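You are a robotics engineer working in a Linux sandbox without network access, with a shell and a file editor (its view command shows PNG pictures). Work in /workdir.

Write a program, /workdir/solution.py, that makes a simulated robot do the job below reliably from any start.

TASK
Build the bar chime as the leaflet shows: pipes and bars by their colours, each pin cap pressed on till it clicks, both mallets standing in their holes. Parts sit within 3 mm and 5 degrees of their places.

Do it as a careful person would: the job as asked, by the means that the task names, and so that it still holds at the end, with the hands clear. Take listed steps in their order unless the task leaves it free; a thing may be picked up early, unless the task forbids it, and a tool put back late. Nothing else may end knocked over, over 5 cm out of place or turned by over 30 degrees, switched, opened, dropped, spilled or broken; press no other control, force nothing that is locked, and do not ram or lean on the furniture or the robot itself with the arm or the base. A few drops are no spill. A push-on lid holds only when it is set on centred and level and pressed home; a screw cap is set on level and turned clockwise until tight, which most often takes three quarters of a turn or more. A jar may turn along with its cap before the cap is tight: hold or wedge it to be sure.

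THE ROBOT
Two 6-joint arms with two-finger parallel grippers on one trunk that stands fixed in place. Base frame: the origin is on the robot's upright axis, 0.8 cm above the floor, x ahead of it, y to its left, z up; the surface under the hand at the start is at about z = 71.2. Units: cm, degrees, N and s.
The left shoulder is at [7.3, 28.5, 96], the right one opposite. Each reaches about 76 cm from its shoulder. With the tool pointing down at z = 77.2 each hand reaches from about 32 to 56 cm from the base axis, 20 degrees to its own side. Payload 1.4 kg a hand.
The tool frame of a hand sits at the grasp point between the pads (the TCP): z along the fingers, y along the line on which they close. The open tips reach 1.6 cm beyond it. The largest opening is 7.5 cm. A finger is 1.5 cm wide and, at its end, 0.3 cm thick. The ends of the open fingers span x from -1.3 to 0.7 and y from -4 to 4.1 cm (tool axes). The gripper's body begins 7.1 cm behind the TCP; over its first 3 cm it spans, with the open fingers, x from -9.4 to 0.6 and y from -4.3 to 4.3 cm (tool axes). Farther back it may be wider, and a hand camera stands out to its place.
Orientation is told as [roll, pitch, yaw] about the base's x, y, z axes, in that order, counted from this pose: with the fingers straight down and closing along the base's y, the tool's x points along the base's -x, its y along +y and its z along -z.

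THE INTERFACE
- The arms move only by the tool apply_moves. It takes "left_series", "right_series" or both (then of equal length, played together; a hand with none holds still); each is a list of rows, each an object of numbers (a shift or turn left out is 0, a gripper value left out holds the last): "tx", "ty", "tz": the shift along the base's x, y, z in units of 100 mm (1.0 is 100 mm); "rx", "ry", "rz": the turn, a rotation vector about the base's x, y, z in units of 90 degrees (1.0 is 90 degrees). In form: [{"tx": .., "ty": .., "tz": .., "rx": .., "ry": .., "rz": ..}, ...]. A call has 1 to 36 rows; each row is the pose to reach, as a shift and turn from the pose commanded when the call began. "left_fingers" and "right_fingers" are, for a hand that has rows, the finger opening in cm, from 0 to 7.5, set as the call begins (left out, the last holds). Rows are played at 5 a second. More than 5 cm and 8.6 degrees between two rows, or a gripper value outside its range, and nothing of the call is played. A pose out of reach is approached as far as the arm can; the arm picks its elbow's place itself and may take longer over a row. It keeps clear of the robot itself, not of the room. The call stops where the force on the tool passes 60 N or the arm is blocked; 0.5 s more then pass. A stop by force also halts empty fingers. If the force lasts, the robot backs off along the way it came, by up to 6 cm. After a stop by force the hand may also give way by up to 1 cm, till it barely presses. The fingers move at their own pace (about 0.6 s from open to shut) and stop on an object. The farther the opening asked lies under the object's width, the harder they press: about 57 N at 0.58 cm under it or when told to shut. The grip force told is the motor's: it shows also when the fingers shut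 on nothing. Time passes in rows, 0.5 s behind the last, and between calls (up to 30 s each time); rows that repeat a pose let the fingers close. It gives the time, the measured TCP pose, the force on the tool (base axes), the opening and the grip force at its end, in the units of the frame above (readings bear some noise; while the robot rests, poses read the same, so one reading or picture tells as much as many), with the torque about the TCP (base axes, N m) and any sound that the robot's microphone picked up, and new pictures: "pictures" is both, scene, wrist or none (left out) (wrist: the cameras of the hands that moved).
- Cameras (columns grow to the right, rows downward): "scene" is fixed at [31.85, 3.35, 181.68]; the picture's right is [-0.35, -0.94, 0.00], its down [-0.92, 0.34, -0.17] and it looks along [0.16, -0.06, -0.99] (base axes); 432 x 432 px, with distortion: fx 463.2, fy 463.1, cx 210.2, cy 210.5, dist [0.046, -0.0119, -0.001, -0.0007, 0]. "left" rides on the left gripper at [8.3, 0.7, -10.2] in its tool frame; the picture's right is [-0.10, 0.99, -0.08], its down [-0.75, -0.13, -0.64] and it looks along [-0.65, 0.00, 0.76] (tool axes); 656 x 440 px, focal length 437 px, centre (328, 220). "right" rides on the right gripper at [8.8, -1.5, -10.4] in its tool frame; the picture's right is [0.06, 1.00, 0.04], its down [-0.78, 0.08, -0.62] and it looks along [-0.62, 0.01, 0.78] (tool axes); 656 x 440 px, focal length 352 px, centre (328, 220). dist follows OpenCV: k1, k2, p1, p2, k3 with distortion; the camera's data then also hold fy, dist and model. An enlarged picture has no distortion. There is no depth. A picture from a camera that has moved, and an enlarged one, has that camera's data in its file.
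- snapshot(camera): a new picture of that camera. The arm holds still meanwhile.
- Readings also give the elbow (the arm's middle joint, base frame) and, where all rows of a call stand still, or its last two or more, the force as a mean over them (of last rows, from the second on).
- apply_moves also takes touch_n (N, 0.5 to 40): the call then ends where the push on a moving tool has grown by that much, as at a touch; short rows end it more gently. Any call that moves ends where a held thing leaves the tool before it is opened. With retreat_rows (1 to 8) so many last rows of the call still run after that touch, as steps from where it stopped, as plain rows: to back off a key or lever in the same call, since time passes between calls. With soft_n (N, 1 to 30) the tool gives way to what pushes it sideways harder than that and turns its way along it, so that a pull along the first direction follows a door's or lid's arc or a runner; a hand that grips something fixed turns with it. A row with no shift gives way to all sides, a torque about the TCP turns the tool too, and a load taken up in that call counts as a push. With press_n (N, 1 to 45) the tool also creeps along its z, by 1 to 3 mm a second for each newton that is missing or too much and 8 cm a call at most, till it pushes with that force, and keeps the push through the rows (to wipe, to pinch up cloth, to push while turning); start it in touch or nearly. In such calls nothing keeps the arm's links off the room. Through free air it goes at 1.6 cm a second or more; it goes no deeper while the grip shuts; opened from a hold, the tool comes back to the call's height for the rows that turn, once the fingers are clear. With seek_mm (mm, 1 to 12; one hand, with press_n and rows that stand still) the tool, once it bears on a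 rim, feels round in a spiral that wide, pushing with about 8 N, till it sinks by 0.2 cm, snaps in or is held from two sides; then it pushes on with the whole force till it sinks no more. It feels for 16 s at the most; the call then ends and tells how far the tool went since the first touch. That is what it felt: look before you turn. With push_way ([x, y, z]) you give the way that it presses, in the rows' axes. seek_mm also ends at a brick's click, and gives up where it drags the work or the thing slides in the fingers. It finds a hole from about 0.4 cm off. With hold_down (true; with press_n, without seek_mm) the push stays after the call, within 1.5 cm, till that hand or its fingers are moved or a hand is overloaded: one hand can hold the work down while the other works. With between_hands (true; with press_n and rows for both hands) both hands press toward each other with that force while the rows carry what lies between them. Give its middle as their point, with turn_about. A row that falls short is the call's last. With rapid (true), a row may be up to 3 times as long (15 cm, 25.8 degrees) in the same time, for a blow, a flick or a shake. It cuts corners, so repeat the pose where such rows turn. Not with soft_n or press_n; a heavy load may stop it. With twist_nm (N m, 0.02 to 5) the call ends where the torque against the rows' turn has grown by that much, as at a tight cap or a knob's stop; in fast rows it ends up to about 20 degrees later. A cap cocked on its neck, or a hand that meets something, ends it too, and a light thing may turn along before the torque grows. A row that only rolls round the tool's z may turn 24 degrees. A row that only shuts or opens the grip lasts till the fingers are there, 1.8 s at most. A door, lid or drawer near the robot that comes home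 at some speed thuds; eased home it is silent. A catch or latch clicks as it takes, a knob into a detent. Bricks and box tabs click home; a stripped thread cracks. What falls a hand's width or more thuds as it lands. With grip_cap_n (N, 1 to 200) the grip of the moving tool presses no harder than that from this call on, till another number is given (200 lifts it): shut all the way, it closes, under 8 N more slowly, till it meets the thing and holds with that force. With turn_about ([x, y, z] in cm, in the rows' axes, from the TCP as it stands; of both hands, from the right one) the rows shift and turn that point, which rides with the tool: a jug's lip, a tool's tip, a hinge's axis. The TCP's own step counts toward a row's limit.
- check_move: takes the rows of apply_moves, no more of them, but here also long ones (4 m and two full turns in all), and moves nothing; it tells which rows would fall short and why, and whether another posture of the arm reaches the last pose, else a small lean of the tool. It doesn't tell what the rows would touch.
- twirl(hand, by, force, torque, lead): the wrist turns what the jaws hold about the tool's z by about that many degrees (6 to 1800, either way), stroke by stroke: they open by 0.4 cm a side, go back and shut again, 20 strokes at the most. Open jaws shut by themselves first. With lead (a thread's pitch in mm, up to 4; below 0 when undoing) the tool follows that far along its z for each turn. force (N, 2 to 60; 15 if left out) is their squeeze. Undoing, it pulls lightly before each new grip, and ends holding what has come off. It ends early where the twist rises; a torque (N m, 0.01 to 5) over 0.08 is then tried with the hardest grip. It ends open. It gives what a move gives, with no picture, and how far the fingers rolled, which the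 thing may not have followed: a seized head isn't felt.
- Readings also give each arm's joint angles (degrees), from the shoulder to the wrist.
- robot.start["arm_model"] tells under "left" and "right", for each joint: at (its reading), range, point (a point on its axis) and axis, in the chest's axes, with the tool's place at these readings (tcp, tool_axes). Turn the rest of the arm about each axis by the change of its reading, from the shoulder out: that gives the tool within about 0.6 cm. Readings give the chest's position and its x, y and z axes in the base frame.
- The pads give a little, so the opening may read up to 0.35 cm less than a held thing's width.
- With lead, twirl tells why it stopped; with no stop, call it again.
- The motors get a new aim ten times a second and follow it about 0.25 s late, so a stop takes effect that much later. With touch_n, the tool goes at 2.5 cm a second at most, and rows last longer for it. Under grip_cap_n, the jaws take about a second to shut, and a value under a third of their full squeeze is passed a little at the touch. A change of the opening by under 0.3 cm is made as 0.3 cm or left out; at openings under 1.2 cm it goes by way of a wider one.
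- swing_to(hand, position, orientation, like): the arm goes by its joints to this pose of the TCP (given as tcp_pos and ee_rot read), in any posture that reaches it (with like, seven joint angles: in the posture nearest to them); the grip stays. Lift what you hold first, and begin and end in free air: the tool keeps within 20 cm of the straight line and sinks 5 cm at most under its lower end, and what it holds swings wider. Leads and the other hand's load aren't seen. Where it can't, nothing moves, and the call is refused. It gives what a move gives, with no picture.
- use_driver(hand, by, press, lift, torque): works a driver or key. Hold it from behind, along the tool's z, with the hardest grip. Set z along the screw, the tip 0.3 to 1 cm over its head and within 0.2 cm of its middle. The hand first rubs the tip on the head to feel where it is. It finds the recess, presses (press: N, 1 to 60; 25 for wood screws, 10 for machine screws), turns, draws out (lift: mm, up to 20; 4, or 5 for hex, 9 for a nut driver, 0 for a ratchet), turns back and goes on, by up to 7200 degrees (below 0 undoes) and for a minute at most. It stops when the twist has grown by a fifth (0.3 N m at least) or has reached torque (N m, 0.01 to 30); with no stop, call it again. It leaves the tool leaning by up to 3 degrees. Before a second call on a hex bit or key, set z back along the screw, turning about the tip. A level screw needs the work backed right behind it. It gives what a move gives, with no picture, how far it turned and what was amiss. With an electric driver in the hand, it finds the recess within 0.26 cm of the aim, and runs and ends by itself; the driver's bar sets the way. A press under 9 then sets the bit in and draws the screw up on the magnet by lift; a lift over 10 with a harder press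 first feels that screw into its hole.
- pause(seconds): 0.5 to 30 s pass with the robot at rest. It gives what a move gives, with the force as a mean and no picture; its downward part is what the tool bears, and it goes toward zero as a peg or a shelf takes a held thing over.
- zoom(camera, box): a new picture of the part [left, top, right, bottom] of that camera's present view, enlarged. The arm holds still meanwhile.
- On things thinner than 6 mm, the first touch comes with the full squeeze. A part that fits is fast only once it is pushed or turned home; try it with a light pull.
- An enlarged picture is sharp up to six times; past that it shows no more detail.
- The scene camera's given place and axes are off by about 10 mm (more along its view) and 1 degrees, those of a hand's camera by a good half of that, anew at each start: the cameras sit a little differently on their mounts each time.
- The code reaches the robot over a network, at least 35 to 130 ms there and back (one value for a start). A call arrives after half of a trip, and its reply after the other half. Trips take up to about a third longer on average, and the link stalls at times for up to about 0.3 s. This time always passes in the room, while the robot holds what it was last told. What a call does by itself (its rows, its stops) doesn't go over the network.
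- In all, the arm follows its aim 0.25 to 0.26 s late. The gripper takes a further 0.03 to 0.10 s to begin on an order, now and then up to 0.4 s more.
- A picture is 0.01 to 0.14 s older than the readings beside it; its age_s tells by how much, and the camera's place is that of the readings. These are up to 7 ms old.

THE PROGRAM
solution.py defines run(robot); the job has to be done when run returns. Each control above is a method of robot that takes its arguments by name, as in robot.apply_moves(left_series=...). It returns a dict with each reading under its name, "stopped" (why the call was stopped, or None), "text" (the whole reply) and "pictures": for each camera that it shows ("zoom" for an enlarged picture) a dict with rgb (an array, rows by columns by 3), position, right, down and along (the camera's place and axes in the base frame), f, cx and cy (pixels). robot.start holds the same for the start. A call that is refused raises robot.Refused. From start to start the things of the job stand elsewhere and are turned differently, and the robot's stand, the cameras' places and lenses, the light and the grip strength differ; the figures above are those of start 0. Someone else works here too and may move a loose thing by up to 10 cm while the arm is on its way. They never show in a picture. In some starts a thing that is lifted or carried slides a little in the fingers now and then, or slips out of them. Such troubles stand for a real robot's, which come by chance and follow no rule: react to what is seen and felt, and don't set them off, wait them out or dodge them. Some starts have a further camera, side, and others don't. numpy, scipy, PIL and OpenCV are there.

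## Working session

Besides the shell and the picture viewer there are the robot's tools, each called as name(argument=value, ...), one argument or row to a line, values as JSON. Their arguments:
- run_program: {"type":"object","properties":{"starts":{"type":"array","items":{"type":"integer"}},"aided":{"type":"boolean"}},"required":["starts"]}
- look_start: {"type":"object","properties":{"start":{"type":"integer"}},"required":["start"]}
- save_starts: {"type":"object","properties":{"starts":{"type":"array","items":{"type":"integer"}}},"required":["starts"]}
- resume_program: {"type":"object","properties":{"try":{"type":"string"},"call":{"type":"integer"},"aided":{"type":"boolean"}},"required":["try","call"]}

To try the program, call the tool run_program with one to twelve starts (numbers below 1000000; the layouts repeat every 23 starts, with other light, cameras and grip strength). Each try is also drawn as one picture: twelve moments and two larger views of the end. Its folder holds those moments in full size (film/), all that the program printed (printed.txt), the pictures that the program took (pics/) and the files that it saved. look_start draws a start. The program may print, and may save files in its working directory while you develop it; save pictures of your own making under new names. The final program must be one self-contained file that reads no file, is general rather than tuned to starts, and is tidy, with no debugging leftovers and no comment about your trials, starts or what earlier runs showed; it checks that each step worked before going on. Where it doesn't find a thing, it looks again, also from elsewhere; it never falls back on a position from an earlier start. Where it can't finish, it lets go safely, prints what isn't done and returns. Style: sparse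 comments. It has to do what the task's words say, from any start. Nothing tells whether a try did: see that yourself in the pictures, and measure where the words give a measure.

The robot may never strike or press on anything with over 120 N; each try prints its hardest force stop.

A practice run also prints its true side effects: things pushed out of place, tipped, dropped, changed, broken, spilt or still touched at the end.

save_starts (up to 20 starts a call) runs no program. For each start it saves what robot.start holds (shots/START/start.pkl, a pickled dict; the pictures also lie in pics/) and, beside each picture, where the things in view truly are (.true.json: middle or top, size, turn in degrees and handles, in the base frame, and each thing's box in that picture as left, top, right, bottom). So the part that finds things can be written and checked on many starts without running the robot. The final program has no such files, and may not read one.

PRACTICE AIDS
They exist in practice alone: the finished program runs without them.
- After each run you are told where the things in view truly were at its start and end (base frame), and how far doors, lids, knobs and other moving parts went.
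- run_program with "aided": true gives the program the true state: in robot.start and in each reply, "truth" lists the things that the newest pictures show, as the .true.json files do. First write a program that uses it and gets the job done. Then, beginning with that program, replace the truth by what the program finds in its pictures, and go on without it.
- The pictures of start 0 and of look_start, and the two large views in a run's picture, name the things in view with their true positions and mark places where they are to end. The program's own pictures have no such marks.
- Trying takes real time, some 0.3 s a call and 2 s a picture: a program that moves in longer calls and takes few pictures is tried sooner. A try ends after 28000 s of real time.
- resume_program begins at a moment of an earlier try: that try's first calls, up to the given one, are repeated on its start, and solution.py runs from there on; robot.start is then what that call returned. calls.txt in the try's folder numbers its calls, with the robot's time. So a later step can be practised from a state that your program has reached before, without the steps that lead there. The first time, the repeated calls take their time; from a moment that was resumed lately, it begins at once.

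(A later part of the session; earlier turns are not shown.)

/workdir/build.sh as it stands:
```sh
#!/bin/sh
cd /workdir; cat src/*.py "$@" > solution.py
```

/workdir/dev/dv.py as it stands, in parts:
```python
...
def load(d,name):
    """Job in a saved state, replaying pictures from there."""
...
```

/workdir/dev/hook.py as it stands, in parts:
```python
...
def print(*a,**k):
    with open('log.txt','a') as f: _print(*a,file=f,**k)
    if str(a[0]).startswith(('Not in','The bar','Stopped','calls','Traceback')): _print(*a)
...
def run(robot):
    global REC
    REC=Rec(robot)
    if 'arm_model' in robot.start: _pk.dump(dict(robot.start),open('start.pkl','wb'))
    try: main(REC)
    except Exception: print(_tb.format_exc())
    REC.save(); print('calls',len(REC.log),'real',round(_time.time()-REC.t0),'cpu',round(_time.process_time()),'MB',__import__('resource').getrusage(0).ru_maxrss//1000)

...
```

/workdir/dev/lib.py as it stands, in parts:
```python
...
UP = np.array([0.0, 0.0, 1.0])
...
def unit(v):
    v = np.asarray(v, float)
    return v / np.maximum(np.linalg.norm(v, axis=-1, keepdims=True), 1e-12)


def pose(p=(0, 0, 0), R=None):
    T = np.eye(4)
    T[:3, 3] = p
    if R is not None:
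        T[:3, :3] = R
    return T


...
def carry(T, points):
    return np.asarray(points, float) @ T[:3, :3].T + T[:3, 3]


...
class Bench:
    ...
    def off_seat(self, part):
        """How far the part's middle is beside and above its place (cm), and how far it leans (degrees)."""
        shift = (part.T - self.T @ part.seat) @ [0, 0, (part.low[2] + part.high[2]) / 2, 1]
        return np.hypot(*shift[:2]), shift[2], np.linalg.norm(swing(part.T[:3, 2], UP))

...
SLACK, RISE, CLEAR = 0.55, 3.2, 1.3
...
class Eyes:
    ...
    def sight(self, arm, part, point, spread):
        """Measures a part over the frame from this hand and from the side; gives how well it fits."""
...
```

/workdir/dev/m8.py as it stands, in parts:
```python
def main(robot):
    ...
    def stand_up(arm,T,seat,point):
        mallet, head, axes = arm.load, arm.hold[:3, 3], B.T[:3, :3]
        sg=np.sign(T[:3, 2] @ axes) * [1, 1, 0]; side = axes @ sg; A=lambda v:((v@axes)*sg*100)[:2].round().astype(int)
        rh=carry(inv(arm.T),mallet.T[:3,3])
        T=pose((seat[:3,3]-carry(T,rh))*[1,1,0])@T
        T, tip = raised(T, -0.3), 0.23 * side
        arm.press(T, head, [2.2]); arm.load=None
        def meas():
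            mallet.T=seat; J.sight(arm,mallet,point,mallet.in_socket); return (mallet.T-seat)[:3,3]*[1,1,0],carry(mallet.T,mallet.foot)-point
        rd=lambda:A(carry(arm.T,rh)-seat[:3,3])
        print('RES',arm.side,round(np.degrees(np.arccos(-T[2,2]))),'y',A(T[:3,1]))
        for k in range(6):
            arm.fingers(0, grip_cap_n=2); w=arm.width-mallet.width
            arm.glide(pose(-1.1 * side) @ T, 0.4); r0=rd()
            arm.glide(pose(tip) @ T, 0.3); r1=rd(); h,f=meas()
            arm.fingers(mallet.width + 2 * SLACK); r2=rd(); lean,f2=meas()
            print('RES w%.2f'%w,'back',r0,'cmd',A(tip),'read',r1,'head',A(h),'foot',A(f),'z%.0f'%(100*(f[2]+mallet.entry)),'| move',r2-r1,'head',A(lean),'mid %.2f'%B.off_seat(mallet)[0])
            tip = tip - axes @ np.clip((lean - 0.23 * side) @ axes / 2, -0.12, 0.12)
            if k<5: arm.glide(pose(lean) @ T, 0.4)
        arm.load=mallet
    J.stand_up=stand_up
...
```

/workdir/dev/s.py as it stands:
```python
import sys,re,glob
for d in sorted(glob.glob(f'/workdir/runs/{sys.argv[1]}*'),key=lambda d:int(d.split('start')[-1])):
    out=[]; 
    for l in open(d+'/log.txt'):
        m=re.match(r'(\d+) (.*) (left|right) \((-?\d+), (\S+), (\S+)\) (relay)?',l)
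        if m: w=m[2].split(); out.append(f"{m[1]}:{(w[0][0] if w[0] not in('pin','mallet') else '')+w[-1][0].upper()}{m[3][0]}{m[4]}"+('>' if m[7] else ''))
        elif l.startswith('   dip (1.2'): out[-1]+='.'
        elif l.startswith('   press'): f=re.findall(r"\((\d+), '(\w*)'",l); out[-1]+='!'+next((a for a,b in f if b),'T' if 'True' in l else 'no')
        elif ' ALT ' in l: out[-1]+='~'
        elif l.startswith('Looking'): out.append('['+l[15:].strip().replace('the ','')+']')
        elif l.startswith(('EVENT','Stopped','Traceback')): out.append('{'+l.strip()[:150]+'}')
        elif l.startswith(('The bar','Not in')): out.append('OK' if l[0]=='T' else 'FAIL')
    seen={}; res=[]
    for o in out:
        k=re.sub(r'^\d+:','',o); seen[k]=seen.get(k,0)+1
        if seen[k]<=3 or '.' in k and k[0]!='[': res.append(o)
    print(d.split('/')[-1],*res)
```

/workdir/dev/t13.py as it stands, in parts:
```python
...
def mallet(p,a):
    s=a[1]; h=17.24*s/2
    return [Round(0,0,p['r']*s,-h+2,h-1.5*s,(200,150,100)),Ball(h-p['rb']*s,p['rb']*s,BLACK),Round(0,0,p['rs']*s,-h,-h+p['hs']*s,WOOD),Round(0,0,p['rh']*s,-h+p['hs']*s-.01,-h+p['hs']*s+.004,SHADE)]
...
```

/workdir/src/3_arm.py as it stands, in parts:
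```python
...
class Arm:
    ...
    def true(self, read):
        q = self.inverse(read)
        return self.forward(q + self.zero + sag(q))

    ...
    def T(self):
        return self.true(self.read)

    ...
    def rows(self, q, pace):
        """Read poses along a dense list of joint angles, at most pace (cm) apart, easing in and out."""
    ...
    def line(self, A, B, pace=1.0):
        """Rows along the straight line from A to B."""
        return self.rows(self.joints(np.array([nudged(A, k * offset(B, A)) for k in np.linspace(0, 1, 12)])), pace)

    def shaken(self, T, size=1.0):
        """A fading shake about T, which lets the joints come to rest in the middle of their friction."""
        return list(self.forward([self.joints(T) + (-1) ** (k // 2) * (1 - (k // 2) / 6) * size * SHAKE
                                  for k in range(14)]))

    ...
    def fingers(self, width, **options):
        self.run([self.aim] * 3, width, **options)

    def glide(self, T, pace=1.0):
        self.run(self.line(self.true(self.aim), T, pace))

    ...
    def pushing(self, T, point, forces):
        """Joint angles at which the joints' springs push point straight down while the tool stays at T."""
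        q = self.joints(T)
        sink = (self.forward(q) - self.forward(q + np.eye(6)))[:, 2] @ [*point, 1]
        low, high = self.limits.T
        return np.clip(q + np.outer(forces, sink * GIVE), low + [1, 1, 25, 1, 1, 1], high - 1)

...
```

run_program(
  starts=[23,32],
)

```text
start 23: the program ran to its end; ended at 341 s after 248 calls; force stops 0; side effects: none; picture: runs/030_start23/film.png
truly, at the start (base frame, cm): red collared pipe middle [51.0, -21.6, 76.2], turned 129.0 degrees; red tone bar middle [36.2, 27.7, 73.9], turned -77.0 degrees; orange collared pipe middle [44.9, -17.2, 75.8], turned 15.0 degrees; orange tone bar middle [33.6, 38.5, 73.9], turned -77.0 degrees; yellow collared pipe middle [52.0, -26.5, 75.4], turned -105.0 degrees; yellow tone bar middle [37.5, 22.3, 73.9], turned -77.0 degrees; green collared pipe middle [44.3, -24.9, 74.9], turned 45.0 degrees; green tone bar middle [34.9, 33.1, 73.9], turned -77.0 degrees; blue collared pipe middle [57.3, -32.7, 74.7], turned -78.0 degrees; blue tone bar middle [41.0, 1.9, 73.9], turned -164.0 degrees; purple collared pipe middle [48.1, -32.6, 74.3], turned 22.0 degrees; purple tone bar middle [36.0, 1.3, 73.9], turned -167.0 degrees; chime mallet middle [59.6, -17.4, 81.2], turned -77.0 degrees; chime mallet middle [61.6, -26.0, 81.2], turned -77.0 degrees; pin cap middle [33.4, -15.8, 71.9], turned 47.0 degrees; pin cap middle [41.0, -18.4, 73.2], turned -14.0 degrees
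truly, at the end (base frame, cm): red collared pipe middle [51.0, -21.6, 76.2], turned 129.0 degrees; red tone bar middle [36.2, 27.7, 73.9], turned -77.0 degrees; orange collared pipe middle [44.9, -17.2, 75.8], turned 15.0 degrees; orange tone bar middle [33.6, 38.5, 73.9], turned -77.0 degrees; yellow collared pipe middle [52.0, -26.5, 75.4], turned -105.0 degrees; yellow tone bar middle [37.5, 22.3, 73.9], turned -77.0 degrees; green collared pipe middle [44.3, -24.9, 74.9], turned 45.0 degrees; green tone bar middle [34.9, 33.1, 73.9], turned -77.0 degrees; blue collared pipe middle [57.3, -32.7, 74.7], turned -78.0 degrees; blue tone bar middle [41.0, 1.9, 73.9], turned -164.0 degrees; purple collared pipe middle [48.1, -32.6, 74.3], turned 22.0 degrees; purple tone bar middle [36.0, 1.3, 73.9], turned -167.0 degrees; chime mallet middle [56.9, 19.7, 86.1], turned -32.0 degrees; chime mallet middle [62.8, -6.3, 86.1], turned -62.0 degrees; pin cap middle [33.4, -15.8, 71.9], turned 47.0 degrees; pin cap middle [41.0, -18.4, 73.2], turned -14.0 degrees
calls 249 real 463 cpu 40 MB 330

start 32: the program ran to its end; ended at 349 s after 246 calls; force stops 0; side effects: none; picture: runs/030_start32/film.png
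truly, at the start (base frame, cm): red collared pipe middle [51.3, -17.0, 76.1], turned -140.0 degrees; red tone bar middle [36.9, 38.0, 73.8], turned -82.0 degrees; orange collared pipe middle [52.4, -10.7, 75.7], turned -14.0 degrees; orange tone bar middle [35.4, 48.8, 73.8], turned -82.0 degrees; yellow collared pipe middle [51.4, -21.7, 75.3], turned -78.0 degrees; yellow tone bar middle [37.7, 32.6, 73.8], turned -82.0 degrees; green collared pipe middle [43.8, -20.4, 74.8], turned -82.0 degrees; green tone bar middle [36.2, 43.4, 73.8], turned -82.0 degrees; blue collared pipe middle [39.0, -13.2, 74.6], turned -94.0 degrees; blue tone bar middle [40.0, 12.8, 73.8], turned -172.0 degrees; purple collared pipe middle [37.6, -3.2, 74.2], turned -119.0 degrees; purple tone bar middle [34.4, 12.0, 73.8], turned 8.0 degrees; chime mallet middle [55.9, -8.5, 81.0], turned -82.0 degrees; chime mallet middle [57.2, -17.3, 81.0], turned -82.0 degrees; pin cap middle [27.3, 1.4, 71.8], turned 144.0 degrees; pin cap middle [35.5, -5.8, 73.1], turned -104.0 degrees
truly, at the end (base frame, cm): red collared pipe middle [51.3, -17.0, 76.1], turned -140.0 degrees; red tone bar middle [36.9, 38.0, 73.8], turned -82.0 degrees; orange collared pipe middle [52.4, -10.7, 75.7], turned -14.0 degrees; orange tone bar middle [35.4, 48.8, 73.8], turned -82.0 degrees; yellow collared pipe middle [51.4, -21.7, 75.3], turned -78.0 degrees; yellow tone bar middle [37.7, 32.5, 73.8], turned -82.0 degrees; green collared pipe middle [43.8, -20.4, 74.8], turned -82.0 degrees; green tone bar middle [36.2, 43.4, 73.8], turned -82.0 degrees; blue collared pipe middle [39.0, -13.2, 74.6], turned -94.0 degrees; blue tone bar middle [40.0, 12.8, 73.8], turned -172.0 degrees; purple collared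 pipe middle [37.6, -3.2, 74.2], turned -119.0 degrees; purple tone bar middle [34.4, 12.0, 73.8], turned 8.0 degrees; chime mallet middle [56.0, 28.2, 85.9], turned -54.0 degrees; chime mallet middle [60.3, 1.8, 85.9], turned -49.0 degrees; pin cap middle [27.3, 1.4, 71.8], turned 144.0 degrees; pin cap middle [35.5, -5.8, 73.1], turned -104.0 degrees
calls 247 real 466 cpu 49 MB 275
```

```bash
cd /workdir && python dev/s.py 030; grep -h '^RES\|Error' runs/030*/log.txt | sed 's/^RES //; s/\[ */[/g; s/  */ /g'
```

```text
030_start23 62:Ml70.!no 155:Mr50.!no
030_start32 60:Ml50.!no~~ 153:Mr50.!no~~~~~~
left 71 y [26 -97]
w-0.13 back [-80 -70] cmd [23 23] read [27 17] head [26 31] foot [3 3] z6 | move [-2 10] head [-84 24] mid 0.42
w-0.09 back [-110 -69] cmd [35 23] read [28 16] head [46 23] foot [2 3] z15 | move [7 6] head [47 35] mid 0.32
w-0.10 back [-92 -77] cmd [23 17] read [14 5] head [20 20] foot [4 5] z5 | move [4 -1] head [24 20] mid 0.20
w-0.09 back [-82 -58] cmd [22 18] read [13 7] head [8 18] foot [4 3] z5 | move [1 0] head [17 56] mid 0.32
w-0.10 back [-87 -55] cmd [25 6] read [18 7] head [19 24] foot [1 0] z5 | move [-3 2] head [-1 -7] mid 0.04
w-0.11 back [-96 -77] cmd [37 18] read [27 2] head [34 11] foot [2 5] z1 | move [9 5] head [85 62] mid 0.51
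trouble the mallet doesn't sit in its place
right 50 y [-26 97]
w-0.10 back [-89 -57] cmd [23 23] read [13 10] head [18 -4] foot [3 3] z8 | move [9 4] head [44 -31] mid 0.27
w-0.09 back [-96 -77] cmd [12 35] read [-12 12] head [3 -7] foot [9 7] z-9 | move [13 2] head [2 -61] mid 0.28
w-0.13 back [-61 -75] cmd [23 47] read [26 24] head [-5 -13] foot [8 6] z11 | move [6 9] head [4 1] mid 0.06
w-0.13 back [-92 -57] cmd [32 58] read [14 41] head [29 22] foot [4 3] z-5 | move [11 5] head [-85 -77] mid 0.56
w-0.10 back [-104 -87] cmd [44 70] read [41 29] head [66 12] foot [-2 3] z-4 | move [4 21] head [84 19] mid 0.43
w-0.09 back [-85 -64] cmd [32 72] read [19 44] head [28 21] foot [5 3] z5 | move [8 6] head [39 10] mid 0.22
left 50 y [26 -97]
w-0.14 back [-75 -63] cmd [23 23] read [23 9] head [31 -1] foot [0 0] z6 | move [0 3] head [40 -38] mid 0.32
w-0.14 back [-77 -87] cmd [14 35] read [0 -1] head [12 -14] foot [5 6] z6 | move [0 1] head [-67 6] mid 0.32
w-0.13 back [-92 -66] cmd [26 43] read [-3 24] head [9 16] foot [5 2] z-4 | move [3 -2] head [3 -14] mid 0.07
w-0.12 back [-100 -77] cmd [36 55] read [13 30] head [29 21] foot [2 2] z1 | move [15 6] head [-67 -68] mid 0.47
w-0.11 back [-90 -80] cmd [48 67] read [32 21] head [39 7] foot [1 5] z21 | move [1 20] head [-66 19] mid 0.33
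w-0.12 back [-89 -51] cmd [60 70] read [34 45] head [38 37] foot [0 0] z10 | move [-1 2] head [38 39] mid 0.29
trouble the mallet doesn't sit in its place
right 50 y [-50 87]
w-0.07 back [-86 -66] cmd [23 23] read [9 10] head [44 12] foot [3 -9] z34 | move [16 7] head [72 22] mid 0.39
w-0.19 back [-66 -70] cmd [11 24] read [10 9] head [7 -21] foot [9 1] z7 | move [1 1] head [-18 -67] mid 0.36
w-0.14 back [-77 -66] cmd [23 36] read [16 21] head [9 -9] foot [12 -1] z60 | move [4 -1] head [11 0] mid 0.09
w-0.13 back [-81 -71] cmd [29 47] read [20 27] head [33 8] foot [8 -1] z37 | move [0 4] head [-70 26] mid 0.36
w-0.15 back [-92 -58] cmd [41 46] read [27 33] head [28 9] foot [6 -13] z67 | move [13 2] head [71 32] mid 0.39
w-0.22 back [-74 -75] cmd [29 41] read [37 31] head [44 7] foot [2 0] z7 | move [0 0] head [16 -13] mid 0.29
trouble the mallet doesn't sit in its place
```

```bash
cd /workdir; ls start0 start0/pics; python -c "
import json;d=json.load(open('start0/pics/000_scene.json'));print(list(d))
t=json.load(open('shots/0/pics/000_scene.true.json'));print(list(t) if isinstance(t,dict) else len(t));t=t['things'] if isinstance(t,dict) else t
print([x for x in t if 'mallet' in x['name']][0])"
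```

```text
start0:
pics

start0/pics:
000_left.json
000_left.png
000_right.json
000_right.png
000_scene.json
000_scene.png
['position', 'right', 'down', 'along', 'f', 'cx', 'cy', 'fy', 'dist', 'model', 'age_s']
['time_s', 'things']
{'name': 'chime mallet', 'centre': [59.6, -17.4, 81.2], 'size': [2.2, 2.2, 17.2], 'yaw': -77.0, 'tilt': 2, 'foot_top_z': [72.5, 89.8], 'box': [255, 119, 266, 144]}
```

View /workdir/start0/pics/000_scene.png

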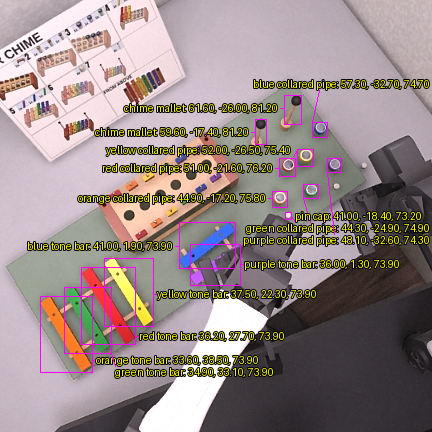

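```bash
cd /workdir && python - <<'E'
s=open('dev/m8.py').read()
a=s.index('        T, tip = raised'); b=s.index('        arm.load=mallet')
s=s[:a]+'''        arm.load=None; y=unit(T[:3,1]*[1,1,0]); A=lambda v:(np.r_[v@np.cross(y,UP),v@y]*100).round().astype(int)
        def meas():
            mallet.T=seat; J.sight(arm,mallet,point,mallet.in_socket); return (mallet.T-seat)[:3,3]*[1,1,0]
        rd=lambda:A(carry(arm.T,rh)-seat[:3,3])
        for k in range(8):
            G,F=((200,2.2),(2,1.0),(200,1.0),(4,2.2))[k%4]
            arm.run(arm.line(arm.true(arm.aim),T,.4)+arm.shaken(T,.5))
            arm.fingers(0, grip_cap_n=G)
            arm.run(arm.rows(arm.pushing(T,head,np.linspace(0,F,12)),.3)); r1=rd(); h=meas()
            arm.fingers(mallet.width+.2,grip_cap_n=200); r2=rd(); arm.run([arm.aim]*6)
            arm.fingers(mallet.width + 2 * SLACK); lean=meas()
            print('RES',G,F,arm.side[0],'pre',A(h),'move',r2-r1,'head',A(lean),'mid %.2f'%B.off_seat(mallet)[0])
            if k<7: arm.glide(pose(lean) @ T, 0.4); arm.fingers(0, grip_cap_n=2)
'''+s[b:]
open('dev/m8.py','w').write(s)
E
./build.sh dev/hook.py dev/m8.py
```

```text
(no output)
```

run_program(
  starts=[23,30],
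)

```text
start 23: the program ran to its end; ended at 484 s after 336 calls; force stops 0; side effects: none; picture: runs/031_start23/film.png
truly, at the start (base frame, cm): red collared pipe middle [51.0, -21.6, 76.2], turned 129.0 degrees; red tone bar middle [36.2, 27.7, 73.9], turned -77.0 degrees; orange collared pipe middle [44.9, -17.2, 75.8], turned 15.0 degrees; orange tone bar middle [33.6, 38.5, 73.9], turned -77.0 degrees; yellow collared pipe middle [52.0, -26.5, 75.4], turned -105.0 degrees; yellow tone bar middle [37.5, 22.3, 73.9], turned -77.0 degrees; green collared pipe middle [44.3, -24.9, 74.9], turned 45.0 degrees; green tone bar middle [34.9, 33.1, 73.9], turned -77.0 degrees; blue collared pipe middle [57.3, -32.7, 74.7], turned -78.0 degrees; blue tone bar middle [41.0, 1.9, 73.9], turned -164.0 degrees; purple collared pipe middle [48.1, -32.6, 74.3], turned 22.0 degrees; purple tone bar middle [36.0, 1.3, 73.9], turned -167.0 degrees; chime mallet middle [59.6, -17.4, 81.2], turned -77.0 degrees; chime mallet middle [61.6, -26.0, 81.2], turned -77.0 degrees; pin cap middle [33.4, -15.8, 71.9], turned 47.0 degrees; pin cap middle [41.0, -18.4, 73.2], turned -14.0 degrees
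truly, at the end (base frame, cm): red collared pipe middle [51.0, -21.6, 76.2], turned 129.0 degrees; red tone bar middle [36.2, 27.7, 73.9], turned -77.0 degrees; orange collared pipe middle [44.9, -17.2, 75.8], turned 15.0 degrees; orange tone bar middle [33.6, 38.5, 73.9], turned -77.0 degrees; yellow collared pipe middle [52.0, -26.5, 75.4], turned -105.0 degrees; yellow tone bar middle [37.5, 22.3, 73.9], turned -77.0 degrees; green collared pipe middle [44.3, -24.9, 74.9], turned 45.0 degrees; green tone bar middle [34.9, 33.1, 73.9], turned -77.0 degrees; blue collared pipe middle [57.3, -32.7, 74.7], turned -78.0 degrees; blue tone bar middle [41.0, 1.9, 73.9], turned -164.0 degrees; purple collared pipe middle [48.1, -32.6, 74.3], turned 22.0 degrees; purple tone bar middle [36.0, 1.3, 73.9], turned -167.0 degrees; chime mallet middle [57.3, 20.1, 86.1], turned -34.0 degrees; chime mallet middle [63.4, -5.9, 86.1], turned -61.0 degrees; pin cap middle [33.4, -15.8, 71.9], turned 47.0 degrees; pin cap middle [41.0, -18.4, 73.2], turned -14.0 degrees
calls 337 real 684 cpu 48 MB 329

start 30: the program ran to its end; ended at 466 s after 351 calls; force stops 0; side effects: none; picture: runs/031_start30/film.png
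truly, at the start (base frame, cm): red collared pipe middle [52.8, -11.0, 77.0], turned -163.0 degrees; red tone bar middle [33.6, 51.4, 74.5], turned -79.0 degrees; orange collared pipe middle [50.5, -2.4, 76.5], turned -158.0 degrees; orange tone bar middle [31.3, 62.7, 74.5], turned -79.0 degrees; yellow collared pipe middle [50.9, 8.0, 76.1], turned -109.0 degrees; yellow tone bar middle [34.7, 45.8, 74.5], turned -79.0 degrees; green collared pipe middle [44.8, -11.5, 75.6], turned -165.0 degrees; green tone bar middle [32.4, 57.1, 74.5], turned -79.0 degrees; blue collared pipe middle [44.0, -4.8, 75.3], turned 59.0 degrees; blue tone bar middle [38.3, 25.1, 74.5], turned -169.0 degrees; purple collared pipe middle [43.4, 6.9, 74.9], turned 74.0 degrees; purple tone bar middle [33.1, 25.1, 74.5], turned -175.0 degrees; chime mallet middle [56.3, 3.3, 82.1], turned -79.0 degrees; chime mallet middle [58.0, -5.4, 82.1], turned -79.0 degrees; pin cap middle [33.8, 6.1, 73.8], turned 16.0 degrees; pin cap middle [30.1, 4.2, 72.4], turned -51.0 degrees
truly, at the end (base frame, cm): red collared pipe middle [52.8, -11.0, 77.0], turned -163.0 degrees; red tone bar middle [33.6, 51.4, 74.5], turned -79.0 degrees; orange collared pipe middle [50.5, -2.4, 76.5], turned -158.0 degrees; orange tone bar middle [31.3, 62.7, 74.5], turned -79.0 degrees; yellow collared pipe middle [50.9, 8.0, 76.1], turned -109.0 degrees; yellow tone bar middle [34.7, 45.8, 74.5], turned -79.0 degrees; green collared pipe middle [44.8, -11.5, 75.6], turned -165.0 degrees; green tone bar middle [32.4, 57.1, 74.5], turned -79.0 degrees; blue collared pipe middle [44.0, -4.8, 75.3], turned 59.0 degrees; blue tone bar middle [38.3, 25.1, 74.5], turned -169.0 degrees; purple collared pipe middle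 [43.4, 6.9, 74.9], turned 74.0 degrees; purple tone bar middle [33.1, 25.1, 74.5], turned -175.0 degrees; chime mallet middle [55.2, 42.8, 87.3], turned -34.0 degrees; chime mallet middle [60.0, 15.1, 87.3], turned -64.0 degrees; pin cap middle [33.8, 6.1, 73.8], turned 16.0 degrees; pin cap middle [30.1, 4.2, 72.4], turned -51.0 degrees
calls 352 real 633 cpu 46 MB 326
```

```bash
cd /workdir && python dev/s.py 031; grep -h '^RES\|Error' runs/031*/log.txt | sed 's/^RES //; s/\[ */[/g; s/  */ /g' | sort -s -k1,2
```

```text
031_start23 62:Ml70.~~~~~ 199:Mr50.~
031_start30 63:Ml40.. 214:Ml50.~
2 1.0 l pre [-18 19] move [-21 -2] head [-54 71] mid 0.48
2 1.0 l pre [11 -44] move [-17 7] head [-34 -26] mid 0.22
2 1.0 r pre [31 26] move [-9 8] head [107 52] mid 0.58
2 1.0 r pre [1 0] move [-2 -6] head [26 6] mid 0.13
2 1.0 l pre [15 -15] move [-14 2] head [85 -11] mid 0.42
2 1.0 l pre [-29 -18] move [-3 -1] head [-35 21] mid 0.23
2 1.0 l pre [25 10] move [-9 12] head [11 12] mid 0.08
2 1.0 l pre [5 7] move [-41 -1] head [-9 12] mid 0.10
200 1.0 l pre [0 25] move [-17 1] head [-31 -37] mid 0.24
200 1.0 l pre [-3 -14] move [-21 15] head [-11 3] mid 0.09
200 1.0 r pre [4 14] move [-20 -5] head [11 51] mid 0.24
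200 1.0 r pre [-9 0] move [-34 0] head [-5 0] mid 0.06
200 1.0 l pre [22 -13] move [-38 -2] head [-9 -3] mid 0.06
200 1.0 l pre [11 -13] move [0 1] head [-9 -7] mid 0.06
200 1.0 l pre [1 6] move [-3 -3] head [-35 38] mid 0.27
200 1.0 l pre [-17 7] move [-5 -2] head [-40 18] mid 0.23
200 2.2 l pre [-12 -14] move [-50 8] head [-81 71] mid 0.59
200 2.2 l pre [81 -47] move [-29 4] head [104 -61] mid 0.60
200 2.2 r pre [2 -1] move [-45 10] head [-11 67] mid 0.41
200 2.2 r pre [0 -1] move [-49 7] head [-5 -8] mid 0.08
200 2.2 l pre [0 -2] move [-39 -14] head [86 3] mid 0.43
200 2.2 l pre [-13 -14] move [-27 -10] head [-49 -15] mid 0.24
200 2.2 l pre [-1 -2] move [-29 2] head [92 32] mid 0.48
200 2.2 l pre [-24 -5] move [-31 0] head [123 -16] mid 0.67
4 2.2 l pre [-15 -23] move [-38 7] head [-4 -72] mid 0.35
4 2.2 l pre [3 -12] move [-46 9] head [80 13] mid 0.43
4 2.2 r pre [91 15] move [-40 3] head [94 17] mid 0.47
4 2.2 r pre [-5 -6] move [-42 12] head [103 39] mid 0.54
4 2.2 l pre [-5 -14] move [-25 4] head [-7 -6] mid 0.07
4 2.2 l pre [-17 -10] move [-3 3] head [89 -9] mid 0.45
4 2.2 l pre [13 13] move [-42 -6] head [17 -1] mid 0.08
4 2.2 l pre [-24 0] move [-32 1] head [-44 -7] mid 0.23
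trouble the mallet doesn't sit in its place
trouble the mallet doesn't sit in its place
trouble the mallet doesn't sit in its place
trouble the mallet doesn't sit in its place
```

```bash
cd /workdir && wc -l src/*.py && cat src/7_job.py
```

```text
  504 src/1_vis.py
  214 src/2_kit.py
  253 src/3_arm.py
  316 src/4_bench.py
  218 src/5_plan.py
  260 src/6_eyes.py
  227 src/7_job.py
 1992 total


# ---------------------------------------------------------------- the job

class Job(Eyes):
    def pick(self, move, part):
        """Takes the part up; gives False if it lies so differently that the grip has to be planned anew."""
        arm, opening = move.arm, part.width + 2 * SLACK
        self.reach(arm, raised(move.pick, RISE), opening)
        arm.fingers(opening)
        planned = part.spun_like(move.pick @ inv(move.grip))
        self.locate(arm, part)
        part.T = part.spun_like(planned)
        if (np.abs(offset(part.T, planned)) > [1.5, 1.5, 0.8, 15, 15, 15]).any():
            return False
        T = part.T @ inv(planned) @ move.pick
        arm.dip(T, 2.4, -0.15)
        arm.fingers(0, grip_cap_n=200)
        if abs(arm.width - part.width) > 0.5:
            arm.fingers(opening)
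            raise Trouble(f"the {part.name} is not in the fingers")
        hold = inv(arm.T) @ part.T
        arm.load, arm.hold = part, nudged(hold, np.r_[0, -hold[1, 3], 0, swing(hold[:3, 1], (0, 1, 0))])
        for shift in self.bench.lift_off(part):
            arm.glide(pose(shift) @ T)
        return True

    def gauge(self, arm, point):
        """The held part's pose in the tool's axes, with what the arm is off by here."""
        part, axes = arm.load, block_diag(arm.T[:3, :3], arm.T[:3, :3])
        part.T = arm.T @ arm.hold
        if self.sight(arm, part, point, axes @ loose((0.3, 0.15, 0.3), (2, 4, 2)) @ axes.T) < 0.4:
            raise Trouble(f"the {part.name} is not to be seen in the fingers")
        return inv(arm.T) @ part.T

    def entered(self, part, seat):
        mouths = np.array(part.mouths())
        points = carry(seat, part.foot) + mouths[:, :1] * self.bench.T[:3, 0]
        shifts = carry(part.T @ inv(seat), points) - points
        return (shifts[:, 2] < mouths[:, 1] - 0.25).all() and np.abs(shifts[:, :2]).max() < 0.4

    def insert(self, arm, seat, point):
        """Brings the held part into its hole or onto its pins; gives the tool's pose at the first touch."""
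        part, lags = arm.load, []
        rim = raised(seat, part.entry)
        T = rim @ inv(arm.hold)
        self.reach(arm, raised(T, 2.6))
        part.T = raised(rim, 1.5)
        self.watch(arm, raised(T, -part.entry), point)
        observer = self.plan.other(arm) if self.watching else arm
        depth = unit((point - (observer.T @ observer.mount)[:3, 3]) * [1, 1, 0])  # the way that is seen least well
        skid, end = arm.skid(T, carry(arm.hold, part.foot)), float(part.mouths()[-1][1]) - part.entry - 0.95
        for trim in (0, 0, 0, 0.15, -0.15, 0, 0.3, -0.3, 0.45, -0.45):
            lags += arm.dip(T, 2.6, 1.5, carry(arm.hold, part.foot))
            T = pose(trim * depth - 0.2 * skid - np.mean(lags, axis=0)) @ rim @ inv(self.gauge(arm, point))
            arm.dip(T, 1.2, end)
            self.gauge(arm, point)
            if not self.entered(part, seat) and np.hypot(*(carry(part.T, part.foot) - point)[:2]) < 0.3:
                arm.glide(pose(-skid) @ raised(T, end - 0.4), 0.3)  # frees a part wedged against the far side
                self.gauge(arm, point)
            if arm.clicked or self.entered(part, seat):
                return T
        raise Trouble(f"the {part.name} doesn't go in")

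    def release(self, arm, T):
        """Lets go of the load, which then rests at T."""
        part, arm.load = arm.load, None
        part.T = T
        arm.fingers(part.width + 2 * SLACK)
        arm.glide(raised(arm.T, RISE))

    def stand_up(self, arm, T, seat, point):
        """Lets a mallet go so that it stays nearly upright in its loose hole.

        The lightly held head levers the foot to one side and is then tipped just past upright towards that side.
        """
        mallet, head, axes = arm.load, arm.hold[:3, 3], self.bench.T[:3, :3]
        side = axes @ (np.sign(T[:3, 2] @ axes) * [1, 1, 0])
        T, tip = raised(T, -0.3), 0.23 * side
        arm.press(T, head, [2.2])
        for tries_left in range(5, -1, -1):
            arm.fingers(0, grip_cap_n=2)
            arm.glide(pose(-1.1 * side) @ T, 0.4)
            arm.glide(pose(tip) @ T, 0.3)
            arm.fingers(mallet.width + 2 * SLACK)
            arm.load, mallet.T = None, seat
            self.sight(arm, mallet, point, mallet.in_socket)
            if self.bench.off_seat(mallet)[0] < 0.24 or not tries_left:
                return
            lean = (mallet.T - seat)[:3, 3] * [1, 1, 0]
            tip = tip - axes @ np.clip((lean - 0.23 * side) @ axes / 2, -0.12, 0.12)
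            arm.glide(pose(lean) @ T, 0.4)

    def check(self, arm, part, point):
        """Looks whether a part that was let go sits in its place."""
        spread = hinged(loose(0.3, 3), UP * part.length)
        if isinstance(part, Mallet):
            spread = part.in_socket
            self.park(arm)
        share = self.sight(arm, part, point, spread)
        beside, above, lean = self.bench.off_seat(part)
        if share < 0.4 or max(beside, above) > 0.25 + 0.05 * max(len(self.plan.failed) - 3, 0) or lean > 4:
            raise Trouble(f"the {part.name} doesn't sit in its place")
        part.done = True

    def fit(self, move, part):
        """Puts the held part in its place."""
        arm, seat = move.arm, raised(move.place @ inv(move.grip), -part.drop)
        point = carry(seat, part.foot) + UP * part.entry
        arm.clicked = False
        home = raised(self.insert(arm, seat, point), part.drop - part.entry)
        arm.glide(home, 0.5)
        if isinstance(part, Cap):
            part.done = arm.press(home, arm.hold[:3, 3], [24])
        if isinstance(part, Mallet):
            self.stand_up(arm, home, seat, point)
        self.release(arm, seat)
        if not isinstance(part, Cap):
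            self.check(arm, part, point)

    def push_home(self, cap):
        """Presses a cap that is too tight for the grip with the shut fingertips till it clicks."""
        cap.T = self.bench.T @ cap.seat
        point = carry(cap.T, cap.foot) + UP * cap.entry
        pushes = self.plan.pushes(carry(cap.T, cap.high * UP))
        arm, T = pushes[cap.pushed % len(pushes)]
        cap.pushed += 1
        arm.clicked = False
        self.reach(arm, raised(T, RISE), 0)
        self.watch(arm, T, point)
        lags = arm.dip(T, 2.6, 1.5, TIP)
        if self.sight(arm, cap, point, loose(0.15, 1)) < 0.55 or not self.bench.on_pin(cap):
            self.bench.misses.append((cap.name, point))
            cap.T = None
            raise Trouble("the pin cap is not on its pin")
        T = pose(((arm.T @ arm.hold - cap.T)[:3, 3] - np.mean(lags, axis=0))) @ T
        arm.dip(T, 1.2, -0.2)
        cap.done = arm.press(T, TIP, [38, 50, 60])
        arm.glide(raised(T, RISE))

    def set_down(self, move):
        arm = move.arm
        T = move.place @ inv(move.grip) @ inv(arm.hold)
        self.reach(arm, raised(T, 2.4))
        arm.dip(T, 1.8, -0.25)
        self.release(arm, move.target)

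    def advance(self):
        """Carries the next part to its place, or a leg of the way."""
        part = self.bench.next_part()
        if self.bench.on_pin(part):
            self.push_home(part)
            return part.done
        move = self.plan.next_move(part)
        self.plan.failed.append(move)
        if self.pick(move, part):
            if move.target is None:
                self.fit(move, part)
            else:
                self.set_down(move)
        self.plan.failed.pop()
        return part.done

    def free_hands(self):
        for arm in self.arms:
            if arm.load:
                arm.play([arm.aim] * 3)
                if arm.width > 0.45:
                    self.set_down(self.plan.way_down(arm))
                arm.load = None

    def set_up(self):
        for arm in self.arms:
            arm.fold()
        self.find_bench()
        self.calibrate()

    def place_next(self, look_first):
        """Fits one more part, looking at things afresh whenever a step fails."""
        self.plan.failed = []
        for _ in range(15):
            try:
                if look_first:
                    self.free_hands()
                    self.survey()
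                look_first = False
                if self.advance():
                    return
            except (Trouble, self.robot.Refused) as trouble:
                print(f"Looking again: {trouble}.")
                look_first = True
        raise Trouble(f"the {self.bench.next_part().name} can't be fitted")

    def build(self):
        bench = self.bench
        for kind in (bench.pipes, bench.bars, bench.caps, bench.mallets):
            for k in range(sum(not part.done for part in kind)):
                self.place_next(look_first=k == 0 or bench.next_part().T is None)

    def finish(self):
        """Lets go of whatever is held, on the mat or else on what lies under it, and draws the hands back."""
        with suppress(Trouble, self.robot.Refused):
            self.free_hands()
        for arm in self.arms:
            if arm.load:
                with suppress(Trouble, self.robot.Refused):
                    arm.play(arm.line(arm.T, raised(arm.T, self.bench.mat_z - arm.T[2, 3])), touch_n=8)
                    self.release(arm, arm.T @ arm.hold)
        if self.plan:
            self.park_both()


def run(robot):
    job = Job(robot)
    try:
        try:
            job.set_up()
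        except (Trouble, robot.Refused) as trouble:
            print(f"Looking again: {trouble}.")
            job.finish()
            job.set_up()
        job.build()
    except (Trouble, robot.Refused) as trouble:
        print(f"Stopped: {trouble}.")
    job.finish()
    left = [part.name for part in job.bench.parts if not part.done] if job.bench else ["all parts"]
    print("Not in place: " + ", ".join(left) + "." if left else "The bar chime is built.")
```

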